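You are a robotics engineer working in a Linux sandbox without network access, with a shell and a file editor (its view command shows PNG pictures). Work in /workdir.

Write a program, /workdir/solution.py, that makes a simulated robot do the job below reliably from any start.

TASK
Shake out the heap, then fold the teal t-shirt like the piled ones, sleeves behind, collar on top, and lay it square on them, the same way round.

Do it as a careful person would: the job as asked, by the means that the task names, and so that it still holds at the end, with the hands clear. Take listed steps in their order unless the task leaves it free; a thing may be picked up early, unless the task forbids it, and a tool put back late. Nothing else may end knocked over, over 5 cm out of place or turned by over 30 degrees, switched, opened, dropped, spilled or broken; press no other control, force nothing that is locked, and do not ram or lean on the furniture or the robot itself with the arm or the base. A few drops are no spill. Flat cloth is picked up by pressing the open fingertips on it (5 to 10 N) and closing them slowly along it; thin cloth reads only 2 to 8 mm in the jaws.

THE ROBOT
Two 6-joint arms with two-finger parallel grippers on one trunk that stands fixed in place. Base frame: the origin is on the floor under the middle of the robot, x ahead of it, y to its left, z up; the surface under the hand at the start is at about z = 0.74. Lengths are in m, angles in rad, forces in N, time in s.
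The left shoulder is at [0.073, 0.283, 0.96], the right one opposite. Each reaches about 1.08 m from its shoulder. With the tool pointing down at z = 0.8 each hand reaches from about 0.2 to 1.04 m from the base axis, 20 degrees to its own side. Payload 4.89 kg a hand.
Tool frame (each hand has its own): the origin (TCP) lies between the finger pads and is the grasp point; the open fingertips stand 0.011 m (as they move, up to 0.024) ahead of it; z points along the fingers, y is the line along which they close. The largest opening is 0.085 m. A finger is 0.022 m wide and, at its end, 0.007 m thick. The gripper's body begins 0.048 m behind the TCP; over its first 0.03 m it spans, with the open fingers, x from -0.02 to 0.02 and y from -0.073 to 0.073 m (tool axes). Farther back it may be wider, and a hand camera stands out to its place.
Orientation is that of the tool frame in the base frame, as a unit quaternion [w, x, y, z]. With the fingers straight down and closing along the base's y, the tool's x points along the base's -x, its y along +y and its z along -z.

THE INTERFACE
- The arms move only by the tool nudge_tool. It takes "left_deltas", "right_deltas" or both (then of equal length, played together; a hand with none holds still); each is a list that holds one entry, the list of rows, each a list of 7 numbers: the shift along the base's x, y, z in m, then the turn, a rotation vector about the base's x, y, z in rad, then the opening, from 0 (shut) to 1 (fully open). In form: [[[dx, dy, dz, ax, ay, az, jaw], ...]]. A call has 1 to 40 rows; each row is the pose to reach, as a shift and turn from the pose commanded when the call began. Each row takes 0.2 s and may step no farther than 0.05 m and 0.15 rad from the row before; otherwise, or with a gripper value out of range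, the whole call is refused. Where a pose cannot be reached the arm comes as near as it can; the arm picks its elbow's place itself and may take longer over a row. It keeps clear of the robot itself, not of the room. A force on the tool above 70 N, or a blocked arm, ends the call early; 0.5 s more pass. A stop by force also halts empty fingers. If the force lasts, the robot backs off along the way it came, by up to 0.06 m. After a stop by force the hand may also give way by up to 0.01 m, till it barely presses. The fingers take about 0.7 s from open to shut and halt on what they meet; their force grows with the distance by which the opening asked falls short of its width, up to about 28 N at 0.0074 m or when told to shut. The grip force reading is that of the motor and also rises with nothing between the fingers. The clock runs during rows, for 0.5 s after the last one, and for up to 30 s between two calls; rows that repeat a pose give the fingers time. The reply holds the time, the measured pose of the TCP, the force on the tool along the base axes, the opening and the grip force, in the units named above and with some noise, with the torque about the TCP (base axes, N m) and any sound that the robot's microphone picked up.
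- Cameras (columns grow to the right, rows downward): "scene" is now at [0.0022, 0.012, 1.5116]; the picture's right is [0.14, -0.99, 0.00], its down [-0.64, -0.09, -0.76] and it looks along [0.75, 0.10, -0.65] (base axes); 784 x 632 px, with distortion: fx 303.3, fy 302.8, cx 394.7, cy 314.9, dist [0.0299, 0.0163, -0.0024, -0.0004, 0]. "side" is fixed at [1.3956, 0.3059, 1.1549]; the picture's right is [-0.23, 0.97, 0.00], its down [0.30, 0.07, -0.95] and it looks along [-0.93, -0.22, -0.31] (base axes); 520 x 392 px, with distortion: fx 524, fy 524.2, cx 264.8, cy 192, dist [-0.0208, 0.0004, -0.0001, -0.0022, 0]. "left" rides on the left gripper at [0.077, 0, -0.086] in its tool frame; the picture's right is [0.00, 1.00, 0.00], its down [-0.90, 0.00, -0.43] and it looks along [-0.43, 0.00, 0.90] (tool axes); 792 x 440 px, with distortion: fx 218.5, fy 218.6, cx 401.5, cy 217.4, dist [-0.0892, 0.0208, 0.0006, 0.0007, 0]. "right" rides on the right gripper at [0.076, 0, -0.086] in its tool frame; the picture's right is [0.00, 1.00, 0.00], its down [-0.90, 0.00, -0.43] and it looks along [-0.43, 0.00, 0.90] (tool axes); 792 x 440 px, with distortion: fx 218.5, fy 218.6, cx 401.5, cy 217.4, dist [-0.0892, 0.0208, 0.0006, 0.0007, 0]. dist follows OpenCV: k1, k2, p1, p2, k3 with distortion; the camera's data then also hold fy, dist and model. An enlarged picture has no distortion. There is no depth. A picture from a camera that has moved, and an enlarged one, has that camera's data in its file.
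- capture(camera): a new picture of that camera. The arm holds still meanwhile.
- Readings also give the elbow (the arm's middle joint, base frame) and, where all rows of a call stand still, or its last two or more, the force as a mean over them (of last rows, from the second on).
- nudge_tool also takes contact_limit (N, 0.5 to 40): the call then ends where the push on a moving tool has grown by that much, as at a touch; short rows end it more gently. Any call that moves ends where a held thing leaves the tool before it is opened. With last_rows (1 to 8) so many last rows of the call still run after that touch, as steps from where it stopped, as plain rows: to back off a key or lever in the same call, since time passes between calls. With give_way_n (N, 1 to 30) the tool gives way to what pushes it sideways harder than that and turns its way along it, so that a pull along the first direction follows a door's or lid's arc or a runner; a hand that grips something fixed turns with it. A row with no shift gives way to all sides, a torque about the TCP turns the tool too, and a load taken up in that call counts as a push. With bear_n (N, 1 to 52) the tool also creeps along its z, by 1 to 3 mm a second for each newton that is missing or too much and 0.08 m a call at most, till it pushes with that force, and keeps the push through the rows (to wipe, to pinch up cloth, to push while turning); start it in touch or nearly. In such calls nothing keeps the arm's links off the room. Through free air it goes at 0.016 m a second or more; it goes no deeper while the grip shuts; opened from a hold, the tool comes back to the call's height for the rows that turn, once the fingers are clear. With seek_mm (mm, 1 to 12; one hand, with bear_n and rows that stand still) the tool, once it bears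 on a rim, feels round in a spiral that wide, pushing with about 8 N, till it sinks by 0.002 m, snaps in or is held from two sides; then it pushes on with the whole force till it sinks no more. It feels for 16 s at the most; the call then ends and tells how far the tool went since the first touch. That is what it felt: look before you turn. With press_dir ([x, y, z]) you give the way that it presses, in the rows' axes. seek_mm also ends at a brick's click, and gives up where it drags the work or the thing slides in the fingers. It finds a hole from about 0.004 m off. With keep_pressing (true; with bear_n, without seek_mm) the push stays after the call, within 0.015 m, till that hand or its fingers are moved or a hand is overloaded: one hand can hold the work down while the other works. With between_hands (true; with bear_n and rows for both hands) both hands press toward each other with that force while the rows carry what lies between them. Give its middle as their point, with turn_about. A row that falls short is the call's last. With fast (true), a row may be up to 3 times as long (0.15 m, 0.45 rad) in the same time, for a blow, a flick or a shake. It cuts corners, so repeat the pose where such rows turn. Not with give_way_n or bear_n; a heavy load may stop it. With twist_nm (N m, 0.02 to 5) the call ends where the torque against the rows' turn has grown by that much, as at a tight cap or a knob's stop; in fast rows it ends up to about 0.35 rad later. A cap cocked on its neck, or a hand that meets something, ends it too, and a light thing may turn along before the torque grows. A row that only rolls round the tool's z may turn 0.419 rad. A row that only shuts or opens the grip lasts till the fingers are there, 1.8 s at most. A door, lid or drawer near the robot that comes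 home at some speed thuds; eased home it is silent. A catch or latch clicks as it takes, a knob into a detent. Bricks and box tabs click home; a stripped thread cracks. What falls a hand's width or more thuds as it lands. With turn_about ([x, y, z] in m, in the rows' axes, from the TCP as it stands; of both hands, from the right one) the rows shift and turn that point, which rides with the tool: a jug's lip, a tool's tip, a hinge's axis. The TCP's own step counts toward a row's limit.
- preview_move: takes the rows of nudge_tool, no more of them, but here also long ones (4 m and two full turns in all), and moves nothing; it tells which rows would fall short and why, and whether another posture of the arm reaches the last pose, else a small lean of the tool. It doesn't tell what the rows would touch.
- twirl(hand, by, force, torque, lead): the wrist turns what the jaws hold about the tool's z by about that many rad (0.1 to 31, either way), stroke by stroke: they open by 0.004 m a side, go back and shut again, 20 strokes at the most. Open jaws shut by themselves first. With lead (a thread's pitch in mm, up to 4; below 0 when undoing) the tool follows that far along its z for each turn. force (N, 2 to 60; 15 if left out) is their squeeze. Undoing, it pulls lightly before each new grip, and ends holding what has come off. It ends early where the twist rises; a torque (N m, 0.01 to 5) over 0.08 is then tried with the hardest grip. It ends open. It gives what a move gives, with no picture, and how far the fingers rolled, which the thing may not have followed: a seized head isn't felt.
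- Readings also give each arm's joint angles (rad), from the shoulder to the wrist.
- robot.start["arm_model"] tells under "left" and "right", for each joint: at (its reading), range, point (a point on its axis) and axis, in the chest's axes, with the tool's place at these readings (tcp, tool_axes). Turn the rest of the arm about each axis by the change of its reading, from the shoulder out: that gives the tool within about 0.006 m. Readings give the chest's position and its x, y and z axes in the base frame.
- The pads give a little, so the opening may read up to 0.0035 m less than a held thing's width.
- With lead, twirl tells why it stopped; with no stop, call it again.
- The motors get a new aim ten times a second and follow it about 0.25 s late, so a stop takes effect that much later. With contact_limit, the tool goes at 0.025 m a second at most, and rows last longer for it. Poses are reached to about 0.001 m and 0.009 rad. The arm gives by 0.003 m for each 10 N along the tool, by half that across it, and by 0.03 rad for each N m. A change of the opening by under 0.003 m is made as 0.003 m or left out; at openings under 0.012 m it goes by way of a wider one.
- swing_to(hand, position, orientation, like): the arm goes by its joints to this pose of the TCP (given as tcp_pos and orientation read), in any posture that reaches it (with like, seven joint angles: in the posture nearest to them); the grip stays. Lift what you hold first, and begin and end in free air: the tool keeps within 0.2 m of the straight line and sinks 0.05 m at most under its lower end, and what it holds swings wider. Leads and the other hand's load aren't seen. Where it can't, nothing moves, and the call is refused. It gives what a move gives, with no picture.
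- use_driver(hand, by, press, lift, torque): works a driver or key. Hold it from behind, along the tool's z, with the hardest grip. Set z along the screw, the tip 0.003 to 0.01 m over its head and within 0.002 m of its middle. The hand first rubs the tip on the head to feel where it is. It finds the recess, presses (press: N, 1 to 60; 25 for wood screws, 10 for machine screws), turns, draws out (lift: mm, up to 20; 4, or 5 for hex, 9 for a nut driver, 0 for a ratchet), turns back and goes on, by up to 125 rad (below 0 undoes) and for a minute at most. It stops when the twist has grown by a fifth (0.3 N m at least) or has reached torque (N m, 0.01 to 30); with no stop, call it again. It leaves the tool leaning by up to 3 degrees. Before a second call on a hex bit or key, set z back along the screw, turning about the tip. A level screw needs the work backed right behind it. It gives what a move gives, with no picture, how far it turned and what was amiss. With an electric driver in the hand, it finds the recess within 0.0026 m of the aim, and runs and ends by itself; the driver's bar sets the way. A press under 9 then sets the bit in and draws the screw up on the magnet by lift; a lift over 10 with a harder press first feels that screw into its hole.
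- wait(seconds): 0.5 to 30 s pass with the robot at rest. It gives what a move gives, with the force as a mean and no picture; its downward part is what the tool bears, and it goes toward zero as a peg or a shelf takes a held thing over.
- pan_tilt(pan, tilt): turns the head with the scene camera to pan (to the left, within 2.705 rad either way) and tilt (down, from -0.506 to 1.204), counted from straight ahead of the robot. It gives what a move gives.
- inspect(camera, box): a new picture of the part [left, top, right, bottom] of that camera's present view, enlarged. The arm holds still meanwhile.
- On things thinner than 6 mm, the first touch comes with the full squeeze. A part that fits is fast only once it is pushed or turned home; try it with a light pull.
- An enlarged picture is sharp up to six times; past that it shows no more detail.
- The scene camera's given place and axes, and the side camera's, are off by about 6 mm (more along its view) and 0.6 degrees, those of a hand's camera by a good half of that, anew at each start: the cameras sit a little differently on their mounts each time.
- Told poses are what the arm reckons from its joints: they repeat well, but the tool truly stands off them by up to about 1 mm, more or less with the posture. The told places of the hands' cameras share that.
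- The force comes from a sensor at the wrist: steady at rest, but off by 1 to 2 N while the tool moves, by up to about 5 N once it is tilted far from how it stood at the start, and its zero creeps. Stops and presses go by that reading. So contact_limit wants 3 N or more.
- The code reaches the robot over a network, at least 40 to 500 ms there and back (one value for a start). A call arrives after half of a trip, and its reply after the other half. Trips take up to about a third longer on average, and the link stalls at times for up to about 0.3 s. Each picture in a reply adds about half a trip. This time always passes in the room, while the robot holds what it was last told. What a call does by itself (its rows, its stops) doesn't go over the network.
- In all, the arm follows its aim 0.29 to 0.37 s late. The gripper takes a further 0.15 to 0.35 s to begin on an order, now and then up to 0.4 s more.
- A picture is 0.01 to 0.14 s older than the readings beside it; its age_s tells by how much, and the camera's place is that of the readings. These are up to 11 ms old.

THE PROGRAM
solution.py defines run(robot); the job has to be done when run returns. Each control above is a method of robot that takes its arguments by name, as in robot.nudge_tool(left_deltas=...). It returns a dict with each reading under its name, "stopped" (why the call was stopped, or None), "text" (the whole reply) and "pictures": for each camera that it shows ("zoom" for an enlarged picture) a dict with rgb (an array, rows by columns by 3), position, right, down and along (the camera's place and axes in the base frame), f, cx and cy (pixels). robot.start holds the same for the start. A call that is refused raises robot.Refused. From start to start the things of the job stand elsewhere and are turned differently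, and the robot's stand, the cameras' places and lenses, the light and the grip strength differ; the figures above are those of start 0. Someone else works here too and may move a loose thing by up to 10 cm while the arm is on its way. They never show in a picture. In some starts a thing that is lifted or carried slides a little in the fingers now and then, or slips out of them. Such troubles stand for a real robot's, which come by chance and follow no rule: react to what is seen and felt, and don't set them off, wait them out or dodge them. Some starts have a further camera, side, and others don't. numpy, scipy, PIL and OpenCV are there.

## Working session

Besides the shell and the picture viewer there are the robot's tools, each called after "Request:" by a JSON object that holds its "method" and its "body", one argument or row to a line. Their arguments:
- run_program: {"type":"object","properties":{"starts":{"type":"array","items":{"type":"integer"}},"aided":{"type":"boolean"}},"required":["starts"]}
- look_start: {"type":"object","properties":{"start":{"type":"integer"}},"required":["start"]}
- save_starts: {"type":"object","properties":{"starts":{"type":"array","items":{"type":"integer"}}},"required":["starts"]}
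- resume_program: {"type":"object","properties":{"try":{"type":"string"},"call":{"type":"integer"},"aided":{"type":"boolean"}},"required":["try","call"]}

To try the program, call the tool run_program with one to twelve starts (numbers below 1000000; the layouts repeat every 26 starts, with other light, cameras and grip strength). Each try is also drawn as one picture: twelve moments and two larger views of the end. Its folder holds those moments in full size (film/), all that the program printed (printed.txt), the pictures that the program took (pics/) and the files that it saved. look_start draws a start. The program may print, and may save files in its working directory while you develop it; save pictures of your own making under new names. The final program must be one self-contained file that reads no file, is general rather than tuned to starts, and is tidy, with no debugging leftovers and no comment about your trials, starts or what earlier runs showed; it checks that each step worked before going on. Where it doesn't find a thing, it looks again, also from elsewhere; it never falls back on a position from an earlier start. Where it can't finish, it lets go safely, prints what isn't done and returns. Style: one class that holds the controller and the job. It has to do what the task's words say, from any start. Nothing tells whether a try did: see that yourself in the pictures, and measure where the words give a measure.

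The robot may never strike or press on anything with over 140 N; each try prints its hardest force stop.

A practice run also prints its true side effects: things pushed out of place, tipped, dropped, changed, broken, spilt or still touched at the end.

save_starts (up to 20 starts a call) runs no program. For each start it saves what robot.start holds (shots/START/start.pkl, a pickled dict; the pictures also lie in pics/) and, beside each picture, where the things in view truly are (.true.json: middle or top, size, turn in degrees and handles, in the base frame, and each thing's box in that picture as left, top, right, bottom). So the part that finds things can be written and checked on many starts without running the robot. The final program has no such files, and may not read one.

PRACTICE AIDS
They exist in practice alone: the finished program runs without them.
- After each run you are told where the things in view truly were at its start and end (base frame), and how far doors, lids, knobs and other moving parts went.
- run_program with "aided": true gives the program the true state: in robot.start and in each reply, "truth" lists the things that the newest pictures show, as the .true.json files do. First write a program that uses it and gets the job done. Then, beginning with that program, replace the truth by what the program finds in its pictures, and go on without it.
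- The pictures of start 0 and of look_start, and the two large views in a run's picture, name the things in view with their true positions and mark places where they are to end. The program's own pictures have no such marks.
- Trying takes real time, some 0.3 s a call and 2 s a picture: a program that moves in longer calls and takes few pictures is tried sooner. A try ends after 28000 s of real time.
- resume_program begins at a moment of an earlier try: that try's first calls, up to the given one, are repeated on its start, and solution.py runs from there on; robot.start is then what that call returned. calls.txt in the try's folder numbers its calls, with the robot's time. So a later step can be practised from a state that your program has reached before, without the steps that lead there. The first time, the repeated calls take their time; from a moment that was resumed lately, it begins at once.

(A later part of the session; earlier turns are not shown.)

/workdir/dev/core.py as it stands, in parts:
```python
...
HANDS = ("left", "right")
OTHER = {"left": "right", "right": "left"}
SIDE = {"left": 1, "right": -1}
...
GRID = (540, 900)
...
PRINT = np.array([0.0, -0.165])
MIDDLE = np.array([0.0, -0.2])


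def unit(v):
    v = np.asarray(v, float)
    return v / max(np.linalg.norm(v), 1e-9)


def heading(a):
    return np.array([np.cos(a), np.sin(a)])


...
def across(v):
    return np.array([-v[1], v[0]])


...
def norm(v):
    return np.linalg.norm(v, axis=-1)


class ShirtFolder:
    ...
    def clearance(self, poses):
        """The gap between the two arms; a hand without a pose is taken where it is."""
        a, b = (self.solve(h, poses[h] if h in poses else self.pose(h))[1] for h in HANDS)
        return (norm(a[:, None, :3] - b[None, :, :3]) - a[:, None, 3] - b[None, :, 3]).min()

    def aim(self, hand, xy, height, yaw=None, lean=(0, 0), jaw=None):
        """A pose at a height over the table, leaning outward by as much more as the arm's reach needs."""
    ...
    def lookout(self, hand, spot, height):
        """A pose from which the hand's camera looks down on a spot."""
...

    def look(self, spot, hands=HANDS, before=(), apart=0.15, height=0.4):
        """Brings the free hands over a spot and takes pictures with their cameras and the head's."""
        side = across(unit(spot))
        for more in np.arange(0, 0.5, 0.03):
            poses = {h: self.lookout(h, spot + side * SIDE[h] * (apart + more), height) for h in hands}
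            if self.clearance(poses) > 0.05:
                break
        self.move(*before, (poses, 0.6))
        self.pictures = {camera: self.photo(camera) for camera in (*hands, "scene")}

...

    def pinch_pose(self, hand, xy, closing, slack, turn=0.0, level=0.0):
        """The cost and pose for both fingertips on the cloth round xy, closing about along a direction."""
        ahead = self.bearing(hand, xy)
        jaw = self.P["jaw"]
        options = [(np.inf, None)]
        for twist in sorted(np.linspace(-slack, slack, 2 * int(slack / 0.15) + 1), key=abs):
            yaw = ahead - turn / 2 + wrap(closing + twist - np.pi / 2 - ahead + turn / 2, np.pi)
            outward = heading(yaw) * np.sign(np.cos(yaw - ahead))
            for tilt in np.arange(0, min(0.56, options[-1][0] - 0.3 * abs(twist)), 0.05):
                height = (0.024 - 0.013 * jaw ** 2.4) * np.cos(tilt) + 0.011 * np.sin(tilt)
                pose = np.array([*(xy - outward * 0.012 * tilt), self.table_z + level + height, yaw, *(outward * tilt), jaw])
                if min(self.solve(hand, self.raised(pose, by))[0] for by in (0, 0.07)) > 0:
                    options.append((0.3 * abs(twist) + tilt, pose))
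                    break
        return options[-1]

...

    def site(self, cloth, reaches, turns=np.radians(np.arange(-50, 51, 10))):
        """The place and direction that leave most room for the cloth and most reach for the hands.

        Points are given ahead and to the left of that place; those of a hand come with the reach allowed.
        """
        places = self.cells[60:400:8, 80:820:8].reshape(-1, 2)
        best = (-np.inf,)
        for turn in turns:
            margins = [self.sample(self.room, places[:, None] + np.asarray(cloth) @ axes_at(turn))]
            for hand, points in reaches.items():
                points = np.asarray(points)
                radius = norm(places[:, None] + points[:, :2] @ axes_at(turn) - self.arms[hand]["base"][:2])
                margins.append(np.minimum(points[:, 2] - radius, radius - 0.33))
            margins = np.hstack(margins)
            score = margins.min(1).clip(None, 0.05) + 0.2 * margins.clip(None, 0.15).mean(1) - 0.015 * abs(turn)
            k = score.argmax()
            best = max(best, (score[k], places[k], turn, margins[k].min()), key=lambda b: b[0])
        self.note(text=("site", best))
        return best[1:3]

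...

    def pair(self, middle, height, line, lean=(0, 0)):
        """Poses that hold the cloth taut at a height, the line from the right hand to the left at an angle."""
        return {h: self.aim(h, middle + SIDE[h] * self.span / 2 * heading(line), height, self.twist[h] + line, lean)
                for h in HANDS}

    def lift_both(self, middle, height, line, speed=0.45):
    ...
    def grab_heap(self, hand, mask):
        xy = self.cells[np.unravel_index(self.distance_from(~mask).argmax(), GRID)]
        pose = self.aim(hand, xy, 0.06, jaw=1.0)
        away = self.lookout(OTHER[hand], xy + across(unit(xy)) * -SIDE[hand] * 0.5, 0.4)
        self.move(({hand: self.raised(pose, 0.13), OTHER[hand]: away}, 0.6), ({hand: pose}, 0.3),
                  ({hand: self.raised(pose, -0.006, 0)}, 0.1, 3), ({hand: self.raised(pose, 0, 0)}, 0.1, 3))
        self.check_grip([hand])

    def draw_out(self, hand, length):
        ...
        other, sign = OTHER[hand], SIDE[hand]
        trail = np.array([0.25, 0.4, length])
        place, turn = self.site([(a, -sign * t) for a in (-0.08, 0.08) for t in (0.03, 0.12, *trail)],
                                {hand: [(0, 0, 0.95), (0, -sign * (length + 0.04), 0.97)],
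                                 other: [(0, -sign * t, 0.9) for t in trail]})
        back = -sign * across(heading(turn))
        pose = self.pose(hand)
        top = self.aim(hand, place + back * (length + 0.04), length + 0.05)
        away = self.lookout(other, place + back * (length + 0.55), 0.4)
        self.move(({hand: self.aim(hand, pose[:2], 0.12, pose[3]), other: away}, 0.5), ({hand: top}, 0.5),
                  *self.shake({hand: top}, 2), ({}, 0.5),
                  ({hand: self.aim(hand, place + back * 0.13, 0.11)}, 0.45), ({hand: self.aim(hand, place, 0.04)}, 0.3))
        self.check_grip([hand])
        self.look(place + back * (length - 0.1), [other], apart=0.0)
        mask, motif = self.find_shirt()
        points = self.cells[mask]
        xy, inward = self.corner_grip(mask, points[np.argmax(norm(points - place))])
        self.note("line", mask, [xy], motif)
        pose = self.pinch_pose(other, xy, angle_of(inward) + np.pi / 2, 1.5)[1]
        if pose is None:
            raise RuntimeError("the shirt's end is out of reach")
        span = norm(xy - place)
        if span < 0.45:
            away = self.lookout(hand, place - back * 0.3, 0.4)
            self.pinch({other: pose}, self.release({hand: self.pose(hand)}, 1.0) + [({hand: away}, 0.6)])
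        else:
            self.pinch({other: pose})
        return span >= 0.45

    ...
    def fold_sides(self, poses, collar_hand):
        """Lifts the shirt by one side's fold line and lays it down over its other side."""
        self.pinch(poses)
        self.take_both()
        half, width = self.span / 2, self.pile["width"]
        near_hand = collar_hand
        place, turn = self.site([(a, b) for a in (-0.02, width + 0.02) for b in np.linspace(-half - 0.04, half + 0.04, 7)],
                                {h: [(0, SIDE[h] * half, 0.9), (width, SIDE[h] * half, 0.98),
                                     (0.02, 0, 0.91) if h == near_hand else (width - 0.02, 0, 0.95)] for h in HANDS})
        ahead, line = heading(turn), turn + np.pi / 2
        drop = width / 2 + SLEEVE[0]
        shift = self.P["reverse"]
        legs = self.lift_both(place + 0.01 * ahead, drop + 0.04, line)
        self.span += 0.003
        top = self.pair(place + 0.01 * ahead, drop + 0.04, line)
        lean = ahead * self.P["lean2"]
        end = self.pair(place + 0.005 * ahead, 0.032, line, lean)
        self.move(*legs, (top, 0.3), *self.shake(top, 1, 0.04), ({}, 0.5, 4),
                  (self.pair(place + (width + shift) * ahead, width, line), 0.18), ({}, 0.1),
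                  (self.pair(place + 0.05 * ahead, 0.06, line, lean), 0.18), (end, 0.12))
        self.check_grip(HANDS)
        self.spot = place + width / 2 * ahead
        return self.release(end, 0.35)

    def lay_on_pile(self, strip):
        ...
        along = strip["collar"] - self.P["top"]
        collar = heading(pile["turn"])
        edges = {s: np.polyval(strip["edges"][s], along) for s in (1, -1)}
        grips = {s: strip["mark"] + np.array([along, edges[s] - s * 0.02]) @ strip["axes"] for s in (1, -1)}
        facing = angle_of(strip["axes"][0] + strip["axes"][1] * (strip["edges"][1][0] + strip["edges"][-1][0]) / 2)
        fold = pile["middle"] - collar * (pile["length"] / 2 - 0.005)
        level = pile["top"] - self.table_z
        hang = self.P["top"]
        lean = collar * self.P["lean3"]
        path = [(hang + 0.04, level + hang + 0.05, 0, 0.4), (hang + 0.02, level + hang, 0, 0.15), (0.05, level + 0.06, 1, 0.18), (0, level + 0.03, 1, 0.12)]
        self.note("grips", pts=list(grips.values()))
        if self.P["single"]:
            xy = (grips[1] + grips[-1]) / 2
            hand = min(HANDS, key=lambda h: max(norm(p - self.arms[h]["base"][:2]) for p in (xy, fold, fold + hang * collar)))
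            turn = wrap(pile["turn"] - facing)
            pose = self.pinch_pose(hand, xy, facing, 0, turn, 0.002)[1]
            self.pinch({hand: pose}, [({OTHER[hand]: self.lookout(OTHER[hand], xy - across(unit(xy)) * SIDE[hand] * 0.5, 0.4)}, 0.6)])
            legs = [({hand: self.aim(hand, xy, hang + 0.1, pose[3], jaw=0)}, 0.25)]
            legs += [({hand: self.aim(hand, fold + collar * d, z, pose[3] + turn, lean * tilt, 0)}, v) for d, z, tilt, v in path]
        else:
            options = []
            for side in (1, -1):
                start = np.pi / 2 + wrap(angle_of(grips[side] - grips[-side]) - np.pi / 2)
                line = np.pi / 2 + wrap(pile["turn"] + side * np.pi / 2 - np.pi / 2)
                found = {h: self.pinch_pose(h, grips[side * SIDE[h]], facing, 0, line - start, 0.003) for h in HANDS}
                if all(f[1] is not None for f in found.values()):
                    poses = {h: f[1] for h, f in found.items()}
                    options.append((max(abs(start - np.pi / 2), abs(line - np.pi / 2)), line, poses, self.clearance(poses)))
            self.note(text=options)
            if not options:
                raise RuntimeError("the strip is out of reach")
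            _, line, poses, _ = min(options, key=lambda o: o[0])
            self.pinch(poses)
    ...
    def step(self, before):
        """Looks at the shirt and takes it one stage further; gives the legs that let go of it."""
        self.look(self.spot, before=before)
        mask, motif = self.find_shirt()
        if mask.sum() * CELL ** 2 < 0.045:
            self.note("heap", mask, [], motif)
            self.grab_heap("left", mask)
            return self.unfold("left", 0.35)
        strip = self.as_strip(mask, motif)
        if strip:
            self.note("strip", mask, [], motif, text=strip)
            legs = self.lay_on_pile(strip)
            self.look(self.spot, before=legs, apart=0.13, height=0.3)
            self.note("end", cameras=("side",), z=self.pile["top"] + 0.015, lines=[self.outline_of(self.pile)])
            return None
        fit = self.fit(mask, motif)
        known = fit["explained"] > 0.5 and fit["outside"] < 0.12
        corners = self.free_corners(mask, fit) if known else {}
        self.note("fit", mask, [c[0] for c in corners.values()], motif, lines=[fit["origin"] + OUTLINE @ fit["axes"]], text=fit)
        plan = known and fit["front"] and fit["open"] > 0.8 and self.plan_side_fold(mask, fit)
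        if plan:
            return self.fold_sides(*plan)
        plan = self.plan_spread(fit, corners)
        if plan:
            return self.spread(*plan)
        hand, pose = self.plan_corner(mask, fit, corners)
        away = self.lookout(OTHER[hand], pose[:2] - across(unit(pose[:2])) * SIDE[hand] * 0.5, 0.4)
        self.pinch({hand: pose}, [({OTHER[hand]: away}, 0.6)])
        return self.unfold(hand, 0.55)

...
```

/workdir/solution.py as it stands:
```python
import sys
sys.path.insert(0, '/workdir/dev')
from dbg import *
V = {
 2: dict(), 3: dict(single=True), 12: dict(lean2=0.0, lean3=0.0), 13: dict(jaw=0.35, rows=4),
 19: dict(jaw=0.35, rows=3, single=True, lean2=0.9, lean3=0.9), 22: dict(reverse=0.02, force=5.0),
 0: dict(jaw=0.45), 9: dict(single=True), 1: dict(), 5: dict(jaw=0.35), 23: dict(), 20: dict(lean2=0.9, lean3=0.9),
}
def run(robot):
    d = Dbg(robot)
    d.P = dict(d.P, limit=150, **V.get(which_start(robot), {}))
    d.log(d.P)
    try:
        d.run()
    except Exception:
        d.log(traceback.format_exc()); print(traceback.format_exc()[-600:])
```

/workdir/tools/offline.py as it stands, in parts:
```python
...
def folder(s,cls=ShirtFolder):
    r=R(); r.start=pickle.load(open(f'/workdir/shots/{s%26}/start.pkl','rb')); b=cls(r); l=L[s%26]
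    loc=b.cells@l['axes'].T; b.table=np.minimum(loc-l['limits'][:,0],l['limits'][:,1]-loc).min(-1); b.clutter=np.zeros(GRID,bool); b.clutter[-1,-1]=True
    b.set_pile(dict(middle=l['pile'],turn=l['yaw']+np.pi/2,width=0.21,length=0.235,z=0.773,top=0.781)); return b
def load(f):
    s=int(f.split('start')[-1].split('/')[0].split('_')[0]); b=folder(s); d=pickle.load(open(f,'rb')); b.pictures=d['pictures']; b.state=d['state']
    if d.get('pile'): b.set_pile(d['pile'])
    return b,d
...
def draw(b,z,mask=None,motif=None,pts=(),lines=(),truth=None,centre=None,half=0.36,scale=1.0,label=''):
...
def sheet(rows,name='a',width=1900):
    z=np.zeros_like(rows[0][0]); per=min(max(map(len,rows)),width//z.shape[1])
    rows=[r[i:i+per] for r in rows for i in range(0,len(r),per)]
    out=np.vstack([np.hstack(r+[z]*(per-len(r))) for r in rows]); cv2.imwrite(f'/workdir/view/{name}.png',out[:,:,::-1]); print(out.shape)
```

```bash
cd /workdir/tools; cat > t_clear.py <<'EOF'
from offline import *
b=folder(2)
for c in([0.6,0.1],[0.7,0.2],[0.55,-0.2],[0.55,0.4]):
  for t in(0,0.15,0.3):
    row=[]
    for a in range(-90,91,15):
        line=np.pi/2+np.radians(a); best=-1
        P={}
        for h in HANDS:
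            xy=np.array(c)+SIDE[h]*0.085*heading(line); p=b.pinch_pose(h,xy,line+np.pi/2,0,-np.radians(a))[1]; p[4:6]=-SIDE[h]*heading(line)*t; P[h]=p
        row.append(b.clearance(P))
    print(c,t,np.round(row,2))
EOF
python3 t_clear.py
```

```text
[0.6, 0.1] 0 [-0.04 -0.01  0.02  0.02  0.02  0.07  0.07  0.07  0.07  0.06  0.02  0.02 -0.01]
[0.6, 0.1] 0.15 [0.03 0.05 0.05 0.05 0.05 0.11 0.11 0.11 0.11 0.11 0.05 0.05 0.05]
[0.6, 0.1] 0.3 [0.08 0.08 0.08 0.08 0.08 0.13 0.13 0.13 0.13 0.13 0.08 0.08 0.08]
[0.7, 0.2] 0 [-0.05 -0.03 -0.    0.02  0.02  0.02  0.07  0.07  0.07  0.06  0.05  0.02 -0.01]
[0.7, 0.2] 0.15 [0.03 0.04 0.05 0.05 0.05 0.05 0.11 0.11 0.11 0.11 0.11 0.05 0.05]
[0.7, 0.2] 0.3 [0.08 0.08 0.08 0.08 0.08 0.08 0.13 0.13 0.13 0.13 0.13 0.08 0.08]
[0.55, -0.2] 0 [ 0.01  0.02  0.06  0.07  0.07  0.07  0.07  0.02  0.02  0.02 -0.   -0.03 -0.05]
[0.55, -0.2] 0.15 [0.05 0.05 0.11 0.11 0.11 0.11 0.11 0.05 0.05 0.05 0.05 0.04 0.03]
[0.55, -0.2] 0.3 [0.08 0.08 0.13 0.13 0.13 0.13 0.13 0.08 0.08 0.08 0.08 0.08 0.08]Traceback (most recent call last):
  File "/workdir/tools/t_clear.py", line 10, in <module>
    xy=np.array(c)+SIDE[h]*0.085*heading(line); p=b.pinch_pose(h,xy,line+np.pi/2,0,-np.radians(a))[1]; p[4:6]=-SIDE[h]*heading(line)*t; P[h]=p
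                                                                                                       ~^^^^^
TypeError: 'NoneType' object does not support item assignment
```

```bash
cd /workdir; python3 - <<'EOF'
s=open('dev/core.py').read()
s=s.replace('''    def look(self, spot, hands=HANDS''','''    def aside(self, hand, *poses):
        """A pose for an idle hand that keeps it clear of these poses of the other one."""
        for turn in np.arange(-0.2, 1.3, 0.15):
            pose = self.lookout(hand, self.arms[hand]["base"][:2] + 0.55 * heading(SIDE[hand] * turn), 0.4)
            if min(self.clearance({hand: pose, OTHER[hand]: p}) for p in poses) > 0.12:
                break
        return pose

    def look(self, spot, hands=HANDS''')
s=s.replace('''        away = self.lookout(OTHER[hand], xy + across(unit(xy)) * -SIDE[hand] * 0.5, 0.4)
''','''        away = self.aside(OTHER[hand], pose)
''')
s=s.replace('''        away = self.lookout(other, place + back * (length + 0.55), 0.4)
''','''        away = self.aside(other, pose, top)
''')
s=s.replace('''            away = self.lookout(hand, place - back * 0.3, 0.4)
''','''            away = self.aside(hand, pose)
''')
s=s.replace('''[({OTHER[hand]: self.lookout(OTHER[hand], xy - across(unit(xy)) * SIDE[hand] * 0.5, 0.4)}, 0.6)])''','''[({OTHER[hand]: self.aside(OTHER[hand], pose, self.aim(hand, fold, 0.05))}, 0.6)])''')
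s=s.replace('''        away = self.lookout(OTHER[hand], pose[:2] - across(unit(pose[:2])) * SIDE[hand] * 0.5, 0.4)
''','''        away = self.aside(OTHER[hand], pose)
''')
s=s.replace('''    def pinch_pose(self, hand, xy, closing, slack, turn=0.0, level=0.0):''','''    def pinch_pose(self, hand, xy, closing, slack, turn=0.0, level=0.0, lean=(0, 0)):''')
s=s.replace('''            for tilt in np.arange(0, min(0.56, options[-1][0] - 0.3 * abs(twist)), 0.05):
                height = (0.024 - 0.013 * jaw ** 2.4) * np.cos(tilt) + 0.011 * np.sin(tilt)''','''            for tilt in np.arange(outward @ lean, min(0.56, options[-1][0] - 0.3 * abs(twist)), 0.05):
                height = (0.024 - 0.013 * jaw ** 2.4) * np.cos(tilt) + 0.011 * abs(np.sin(tilt))''')
s=s.replace('''    def pair(self, middle, height, line, lean=(0, 0)):
        """Poses that hold the cloth taut at a height, the line from the right hand to the left at an angle."""
        return {h: self.aim(h, middle + SIDE[h] * self.span / 2 * heading(line), height, self.twist[h] + line, lean)
                for h in HANDS}''','''    def pair(self, middle, height, line, lean=(0, 0)):
        """Poses that hold the cloth taut at a height, the line from the right hand to the left at an angle."""
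        splay = SPLAY * (self.span < 0.25)
        return {h: self.aim(h, middle + SIDE[h] * self.span / 2 * heading(line), height, self.twist[h] + line,
                            lean - SIDE[h] * splay * heading(line)) for h in HANDS}''')
s=s.replace('''MIDDLE = np.array([0.0, -0.2])
''','''MIDDLE = np.array([0.0, -0.2])

SPLAY = 0.17
''')
s=s.replace('''self.pinch_pose(h, grips[side * SIDE[h]], facing, 0, line - start, 0.003) for h in HANDS}''','''self.pinch_pose(h, grips[side * SIDE[h]], facing, 0, line - start, 0.003,
                                            -SIDE[h] * SPLAY * heading(start)) for h in HANDS}''')
s=s.replace('''        lean = collar * self.P["lean3"]
''','''        lean = collar * min(self.P["lean3"], 0.2 + 4 * max(0, min(norm(fold - self.arms[h]["base"][:2]) for h in HANDS) - 0.33))
''')
s=s.replace('''                                     (0.02, 0, 0.91) if h == near_hand else (width - 0.02, 0, 0.95)] for h in HANDS})''','''                                     (0.02, 0, 0.91) if h == near_hand else (width - 0.02, 0, 0.87)] for h in HANDS},
                                favoured=-SIDE[collar_hand] * 0.5)''')
s=s.replace('''turns=np.radians(np.arange(-50, 51, 10))):''','''favoured=0.0):''')
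s=s.replace('''        for turn in turns:
            margins''','''        for turn in np.radians(np.arange(-50, 51, 10)):
            margins''')
s=s.replace('''- 0.015 * abs(turn)''','''- 0.015 * abs(turn - favoured)''')
open('dev/core.py','w').write(s)
EOF
cd tools; (python3 synth.py 0 1 2 3 5 9 > /tmp/s1.txt 2>&1 &  python3 synth.py 12 13 19 20 22 23 > /tmp/s2.txt 2>&1; wait); cat /tmp/s1.txt /tmp/s2.txt | cut -c1-600; SINGLE=1 python3 synth.py 3 9 19 23
```

```text
0 83.6 HEAP site 0.05/0.0 LINE site 0.03/0.5 LINE site 0.06/0.0 FIT site 0.06/0.0 FIT site 0.05/0.2 STRIP GRIPS HANG END
1 81.6 HEAP site 0.05/0.0 LINE site 0.05/0.5 LINE site 0.04/0.0 FIT site 0.05/0.0 FIT site 0.02/0.5 STRIP GRIPS HANG END
2 83.8 HEAP site 0.12/0.0 LINE site 0.06/0.2 LINE site 0.06/0.0 FIT site 0.08/0.0 FIT site 0.05/0.5 STRIP GRIPS HANG <<lay_on_pile reach -0.035 clear 0.062>> <<look reach -0.060 clear 0.062>> END
3 83.4 HEAP site 0.12/0.0 LINE site 0.05/0.3 LINE site 0.06/0.0 FIT site 0.10/0.0 FIT site 0.05/0.5 STRIP GRIPS HANG <<look reach -0.030 clear 0.062>> END
5 84.6 HEAP site 0.04/0.2 LINE site 0.02/0.9 LINE site 0.02/0.2 FIT site 0.04/0.0 <<look reach 0.014 clear -0.007>> FIT site 0.03/0.2 STRIP GRIPS HANG <<lay_on_pile reach -0.040 clear 0.062>> <<look reach -0.064 clear 0.062>> END
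9 84.0 HEAP site 0.10/0.0 LINE site 0.05/0.0 LINE site 0.07/0.0 FIT site 0.07/0.0 FIT site 0.05/0.2 STRIP GRIPS <<lay_on_pile reach -0.109 clear 0.018>> HANG <<lay_on_pile reach -0.098 clear 0.061>> END
12 83.2 HEAP site 0.15/0.0 LINE site 0.06/0.3 LINE site 0.06/0.0 FIT site 0.10/0.0 FIT site 0.05/0.5 STRIP GRIPS HANG <<look reach -0.018 clear 0.062>> END
13 83.6 HEAP site 0.10/0.0 LINE site 0.05/0.3 LINE site 0.06/0.0 FIT site 0.10/0.0 FIT site 0.05/0.5 STRIP GRIPS HANG <<look reach -0.042 clear 0.061>> END
19 83.0 HEAP site 0.11/0.0 LINE site 0.06/0.5 LINE site 0.09/0.0 FIT site 0.09/0.0 FIT site 0.06/0.3 STRIP GRIPS HANG END
20 83.6 HEAP site 0.16/0.0 LINE site 0.05/0.0 LINE site 0.12/0.0 FIT site 0.13/0.0 FIT site 0.05/0.5 STRIP GRIPS HANG END
22 82.8 HEAP site 0.14/0.0 LINE site 0.06/0.3 LINE site 0.06/0.0 FIT site 0.10/0.0 FIT site 0.06/0.5 STRIP GRIPS HANG END
23 81.8 HEAP site 0.01/-0.7 LINE site -0.01/-0.3 LINE site -0.00/-0.2 FIT site 0.01/0.5 FIT site -0.00/0.3 <<fold_sides reach 0.029 clear 0.004>> <<look reach 0.031 clear -0.003>> STRIP GRIPS HANG END
3 83.0 HEAP site 0.12/0.0 LINE site 0.05/0.3 LINE site 0.06/0.0 FIT site 0.10/0.0 FIT site 0.05/0.5 STRIP GRIPS <<lay_on_pile reach 0.012 clear 0.012>> HANG <<lay_on_pile reach 0.014 clear -0.015>> END
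9 82.8 HEAP site 0.10/0.0 LINE site 0.05/0.0 LINE site 0.07/0.0 FIT site 0.07/0.0 FIT site 0.05/0.2 STRIP GRIPS HANG END
19 81.6 HEAP site 0.11/0.0 LINE site 0.06/0.5 LINE site 0.09/0.0 FIT site 0.09/0.0 FIT site 0.06/0.3 STRIP GRIPS HANG END
23 82.6 HEAP site 0.01/-0.7 LINE site -0.01/-0.3 LINE site -0.00/-0.2 FIT site 0.01/0.5 FIT site -0.00/0.3 <<fold_sides reach 0.029 clear 0.004>> <<look reach 0.031 clear -0.003>> STRIP GRIPS HANG END
```

```bash
cd /workdir; sed -i 's/limit=150/limit=120/' solution.py
```

```text
(no output)
```

Request:
{"method": "run_program", "body": {
  "starts": [0,1,2,3,5,9,12,13,19,20,22,23],
  "aided": true
}}

```text
start 0: the program ran to its end; ended at 76 s after 47 calls; force stops 0; side effects: none; picture: runs/005_start0/film.png
truly, at the start (base frame, m): teal t-shirt middle [0.842, 0.139, 0.775], its own corners (two of the hem, then the upper outer ends) [[0.767, 0.169, 0.742], [0.849, 0.164, 0.741], [0.829, 0.04, 0.741], [0.807, 0.227, 0.743]], the middle of its top edge [0.915, 0.062, 0.742], 18% lying open; folded teal t-shirt middle [0.67, -0.169, 0.771], turned -85.0 degrees; folded teal t-shirt middle [0.683, -0.161, 0.75], turned -88.0 degrees
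truly, at the end (base frame, m): teal t-shirt middle [0.678, -0.15, 0.779], its own corners (two of the hem, then the upper outer ends) [[0.705, -0.172, 0.795], [0.77, -0.01, 0.742], [0.74, -0.325, 0.729], [0.802, -0.052, 0.766]], the middle of its top edge [0.682, -0.292, 0.764], 38% lying open; folded teal t-shirt middle [0.668, -0.17, 0.771], turned -84.0 degrees; folded teal t-shirt middle [0.681, -0.161, 0.75], turned -87.0 degrees

start 1: the program ran to its end; ended at 124 s after 52 calls; force stops 0; side effects: class tee is still touched; picture: runs/005_start1/film.png
truly, at the start (base frame, m): teal t-shirt middle [0.8, 0.008, 0.775], its own corners (two of the hem, then the upper outer ends) [[0.736, 0.056, 0.742], [0.813, 0.03, 0.741], [0.762, -0.084, 0.741], [0.789, 0.102, 0.743]], the middle of its top edge [0.851, -0.085, 0.742], 18% lying open; folded teal t-shirt middle [0.499, -0.09, 0.771], turned -135.0 degrees; folded teal t-shirt middle [0.507, -0.095, 0.75], turned -138.0 degrees
truly, at the end (base frame, m): teal t-shirt middle [0.842, -0.086, 0.746], its own corners (two of the hem, then the upper outer ends) [[0.938, 0.067, 0.762], [0.634, 0.113, 0.755], [0.629, -0.268, 0.756], [1.121, -0.094, 0.741]], the middle of its top edge [0.905, -0.278, 0.742], 77% lying open; folded teal t-shirt middle [0.507, -0.095, 0.75], turned -138.0 degrees; folded teal t-shirt middle [0.499, -0.09, 0.771], turned -135.0 degrees

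start 2: the program ran to its end; ended at 127 s after 72 calls; force stops 0; side effects: none; picture: runs/005_start2/film.png
truly, at the start (base frame, m): teal t-shirt middle [0.704, 0.087, 0.775], its own corners (two of the hem, then the upper outer ends) [[0.626, 0.106, 0.742], [0.708, 0.112, 0.741], [0.703, -0.013, 0.741], [0.658, 0.17, 0.743]], the middle of its top edge [0.786, 0.019, 0.742], 18% lying open; folded teal t-shirt middle [0.472, -0.213, 0.771], turned -97.0 degrees; folded teal t-shirt middle [0.482, -0.216, 0.75], turned -100.0 degrees
truly, at the end (base frame, m): teal t-shirt middle [0.567, 0.283, 0.754], its own corners (two of the hem, then the upper outer ends) [[0.593, 0.067, 0.742], [0.632, 0.206, 0.755], [0.539, 0.531, 0.741], [0.507, 0.058, 0.746]], the middle of its top edge [0.536, 0.323, 0.742], 35% lying open

start 3: the program ran to its end; ended at 129 s after 60 calls; force stops 0; side effects: class tee is still touched; picture: runs/005_start3/film.png
truly, at the start (base frame, m): teal t-shirt middle [0.72, 0.069, 0.775], its own corners (two of the hem, then the upper outer ends) [[0.643, 0.05, 0.742], [0.712, 0.093, 0.741], [0.768, -0.019, 0.741], [0.641, 0.12, 0.743]], the middle of its top edge [0.825, 0.049, 0.742], 18% lying open; folded teal t-shirt middle [0.503, -0.217, 0.771], turned -86.0 degrees; folded teal t-shirt middle [0.514, -0.21, 0.75], turned -89.0 degrees
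truly, at the end (base frame, m): teal t-shirt middle [0.67, 0.287, 0.746], its own corners (two of the hem, then the upper outer ends) [[0.437, 0.096, 0.757], [0.714, 0.21, 0.741], [0.969, 0.321, 0.75], [0.458, 0.455, 0.76]], the middle of its top edge [0.73, 0.483, 0.742], 79% lying open; folded teal t-shirt middle [0.514, -0.21, 0.75], turned -89.0 degrees; folded teal t-shirt middle [0.503, -0.217, 0.771], turned -86.0 degrees

start 5: the program ran to its end; ended at 75 s after 41 calls; force stops 0; side effects: class tee is still touched; picture: runs/005_start5/film.png
truly, at the start (base frame, m): teal t-shirt middle [0.584, 0.431, 0.775], its own corners (two of the hem, then the upper outer ends) [[0.504, 0.435, 0.742], [0.582, 0.457, 0.741], [0.604, 0.334, 0.741], [0.522, 0.503, 0.743]], the middle of its top edge [0.678, 0.382, 0.742], 18% lying open; folded teal t-shirt middle [0.411, 0.134, 0.771], turned -94.0 degrees; folded teal t-shirt middle [0.42, 0.133, 0.75], turned -96.0 degrees
truly, at the end (base frame, m): teal t-shirt middle [0.474, 0.155, 0.778], its own corners (two of the hem, then the upper outer ends) [[0.527, 0.122, 0.79], [0.541, 0.263, 0.741], [0.469, -0.016, 0.745], [0.63, 0.232, 0.748]], the middle of its top edge [0.477, 0.008, 0.772], 37% lying open; folded teal t-shirt middle [0.411, 0.134, 0.771], turned -94.0 degrees; folded teal t-shirt middle [0.42, 0.133, 0.75], turned -96.0 degrees

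start 9: the program ran to its end; ended at 151 s after 66 calls; force stops 0; side effects: class tee is still touched; picture: runs/005_start9/film.png
truly, at the start (base frame, m): teal t-shirt middle [0.876, -0.23, 0.775], its own corners (two of the hem, then the upper outer ends) [[0.802, -0.201, 0.742], [0.883, -0.206, 0.741], [0.862, -0.329, 0.741], [0.842, -0.142, 0.743]], the middle of its top edge [0.948, -0.308, 0.742], 18% lying open; folded teal t-shirt middle [0.693, -0.492, 0.771], turned -102.0 degrees; folded teal t-shirt middle [0.702, -0.495, 0.75], turned -105.0 degrees
truly, at the end (base frame, m): teal t-shirt middle [0.833, 0.018, 0.748], its own corners (two of the hem, then the upper outer ends) [[0.867, 0.238, 0.767], [0.784, 0.024, 0.752], [0.918, -0.257, 0.761], [0.628, 0.17, 0.75]], the middle of its top edge [0.692, -0.108, 0.742], 62% lying open; folded teal t-shirt middle [0.702, -0.495, 0.75], turned -105.0 degrees; folded teal t-shirt middle [0.693, -0.492, 0.771], turned -102.0 degrees

start 12: the program ran to its end; ended at 97 s after 55 calls; force stops 0; side effects: none; picture: runs/005_start12/film.png
truly, at the start (base frame, m): teal t-shirt middle [0.675, 0.028, 0.775], its own corners (two of the hem, then the upper outer ends) [[0.595, 0.034, 0.742], [0.674, 0.054, 0.741], [0.693, -0.07, 0.741], [0.615, 0.102, 0.743]], the middle of its top edge [0.768, -0.023, 0.742], 18% lying open; folded teal t-shirt middle [0.532, -0.268, 0.771], turned -89.0 degrees; folded teal t-shirt middle [0.541, -0.264, 0.75], turned -92.0 degrees
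truly, at the end (base frame, m): teal t-shirt middle [0.527, -0.267, 0.791], its own corners (two of the hem, then the upper outer ends) [[0.659, -0.203, 0.789], [0.65, -0.314, 0.788], [0.569, -0.21, 0.795], [0.557, -0.291, 0.787]], the middle of its top edge [0.635, -0.26, 0.788], 25% lying open; folded teal t-shirt middle [0.574, -0.273, 0.771], turned -92.0 degrees; folded teal t-shirt middle [0.561, -0.265, 0.75], turned -92.0 degrees

start 13: the program ran to its end; ended at 117 s after 55 calls; force stops 0; side effects: none; picture: runs/005_start13/film.png
truly, at the start (base frame, m): teal t-shirt middle [0.698, 0.087, 0.775], its own corners (two of the hem, then the upper outer ends) [[0.619, 0.101, 0.742], [0.7, 0.113, 0.741], [0.706, -0.012, 0.741], [0.646, 0.166, 0.743]], the middle of its top edge [0.786, 0.027, 0.742], 18% lying open; folded teal t-shirt middle [0.511, -0.201, 0.771], turned -96.0 degrees; folded teal t-shirt middle [0.52, -0.203, 0.75], turned -98.0 degrees
truly, at the end (base frame, m): teal t-shirt middle [0.571, -0.201, 0.793], its own corners (two of the hem, then the upper outer ends) [[0.652, -0.112, 0.742], [0.618, -0.296, 0.749], [0.642, -0.273, 0.766], [0.658, -0.168, 0.758]], the middle of its top edge [0.683, -0.197, 0.777], 30% lying open; folded teal t-shirt middle [0.511, -0.201, 0.771], turned -96.0 degrees; folded teal t-shirt middle [0.52, -0.203, 0.75], turned -98.0 degrees

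start 19: the program ran to its end; ended at 66 s after 41 calls; force stops 0; side effects: none; picture: runs/005_start19/film.png
truly, at the start (base frame, m): teal t-shirt middle [0.775, 0.026, 0.775], its own corners (two of the hem, then the upper outer ends) [[0.696, 0.019, 0.742], [0.771, 0.051, 0.741], [0.808, -0.068, 0.741], [0.704, 0.089, 0.743]], the middle of its top edge [0.875, -0.01, 0.742], 18% lying open; folded teal t-shirt middle [0.568, -0.271, 0.771], turned -89.0 degrees; folded teal t-shirt middle [0.576, -0.267, 0.75], turned -92.0 degrees
truly, at the end (base frame, m): teal t-shirt middle [0.594, -0.264, 0.795], its own corners (two of the hem, then the upper outer ends) [[0.583, -0.281, 0.808], [0.706, -0.217, 0.746], [0.685, -0.365, 0.747], [0.717, -0.169, 0.801]], the middle of its top edge [0.636, -0.28, 0.81], 28% lying open; folded teal t-shirt middle [0.568, -0.271, 0.771], turned -89.0 degrees; folded teal t-shirt middle [0.576, -0.267, 0.75], turned -92.0 degrees

start 20: the program ran to its end; ended at 120 s after 53 calls; force stops 0; side effects: class tee is still touched; picture: runs/005_start20/film.png
truly, at the start (base frame, m): teal t-shirt middle [0.74, -0.085, 0.775], its own corners (two of the hem, then the upper outer ends) [[0.664, -0.061, 0.742], [0.746, -0.06, 0.741], [0.734, -0.185, 0.741], [0.699, 0.0, 0.743]], the middle of its top edge [0.819, -0.157, 0.742], 18% lying open; folded teal t-shirt middle [0.564, -0.357, 0.771], turned -82.0 degrees; folded teal t-shirt middle [0.576, -0.346, 0.75], turned -85.0 degrees
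truly, at the end (base frame, m): teal t-shirt middle [0.722, 0.156, 0.745], its own corners (two of the hem, then the upper outer ends) [[0.487, -0.031, 0.763], [0.724, -0.071, 0.742], [1.022, 0.191, 0.749], [0.498, 0.312, 0.754]], the middle of its top edge [0.783, 0.355, 0.742], 84% lying open; folded teal t-shirt middle [0.576, -0.346, 0.75], turned -85.0 degrees; folded teal t-shirt middle [0.564, -0.357, 0.771], turned -82.0 degrees

start 22: the program ran to its end; ended at 102 s after 55 calls; force stops 0; side effects: class tee is still touched; picture: runs/005_start22/film.png
truly, at the start (base frame, m): teal t-shirt middle [0.678, 0.058, 0.775], its own corners (two of the hem, then the upper outer ends) [[0.599, 0.072, 0.742], [0.68, 0.084, 0.741], [0.685, -0.041, 0.741], [0.626, 0.138, 0.743]], the middle of its top edge [0.765, -0.003, 0.742], 18% lying open; folded teal t-shirt middle [0.565, -0.272, 0.771], turned -85.0 degrees; folded teal t-shirt middle [0.577, -0.264, 0.75], turned -88.0 degrees
truly, at the end (base frame, m): teal t-shirt middle [0.575, -0.266, 0.794], its own corners (two of the hem, then the upper outer ends) [[0.689, -0.203, 0.78], [0.693, -0.342, 0.787], [0.63, -0.214, 0.799], [0.634, -0.317, 0.789]], the middle of its top edge [0.688, -0.248, 0.79], 27% lying open; folded teal t-shirt middle [0.565, -0.272, 0.771], turned -85.0 degrees; folded teal t-shirt middle [0.577, -0.264, 0.75], turned -88.0 degrees

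start 23: the program ran to its end; ended at 124 s after 57 calls; force stops 0; side effects: none; picture: runs/005_start23/film.png
truly, at the start (base frame, m): teal t-shirt middle [0.72, -0.407, 0.775], its own corners (two of the hem, then the upper outer ends) [[0.753, -0.334, 0.742], [0.744, -0.416, 0.741], [0.621, -0.389, 0.741], [0.81, -0.377, 0.743]], the middle of its top edge [0.638, -0.476, 0.742], 18% lying open; folded teal t-shirt middle [0.425, -0.207, 0.771], turned -177.0 degrees; folded teal t-shirt middle [0.431, -0.217, 0.75], turned -180.0 degrees
truly, at the end (base frame, m): teal t-shirt middle [0.537, -0.365, 0.765], its own corners (two of the hem, then the upper outer ends) [[0.4, -0.144, 0.783], [0.413, -0.326, 0.764], [0.631, -0.458, 0.75], [0.512, -0.497, 0.742]], the middle of its top edge [0.655, -0.503, 0.751], 34% lying open; folded teal t-shirt middle [0.425, -0.199, 0.75], turned -177.0 degrees; folded teal t-shirt middle [0.409, -0.184, 0.771], turned -177.0 degrees
```

```bash
cd /workdir; cat > tools/show.py <<'EOF'
from offline import *
# show.py RUN starts... : top views of all dumped stages
run=sys.argv[1]; rows=[]
for s in sys.argv[2:]:
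    ims=[]
    for f in sorted(glob.glob(f'/workdir/runs/{run}_start{s}/d*.pkl')):
        n=f.split('_')[-1][:-4]
        if n in os.environ.get('SKIP','survey pile heap line').split(): continue
        b,d=load(f); un=lambda m:None if m is None else np.unpackbits(m)[:GRID[0]*GRID[1]].reshape(GRID)>0
        ims.append(draw(b,d['z'],un(d['mask']),un(d['motif']),d['pts'],d['lines'],d['truth'],label=f"{s} {os.path.basename(f)[:-4]} t{d['state']['clock']:.0f}",half=0.36 if n not in('end','pile') else 0.24,scale=1.0 if n not in('end','pile') else 1.5))
    if ims: rows.append(ims)
sheet(rows)
EOF
cd tools; python3 show.py 005 12 22 19 13; cp ../view/a.png ../view/b.png;  python3 show.py 005 0 5 23 2
```

```text
(1152, 1152, 3)
(1440, 1728, 3)
```

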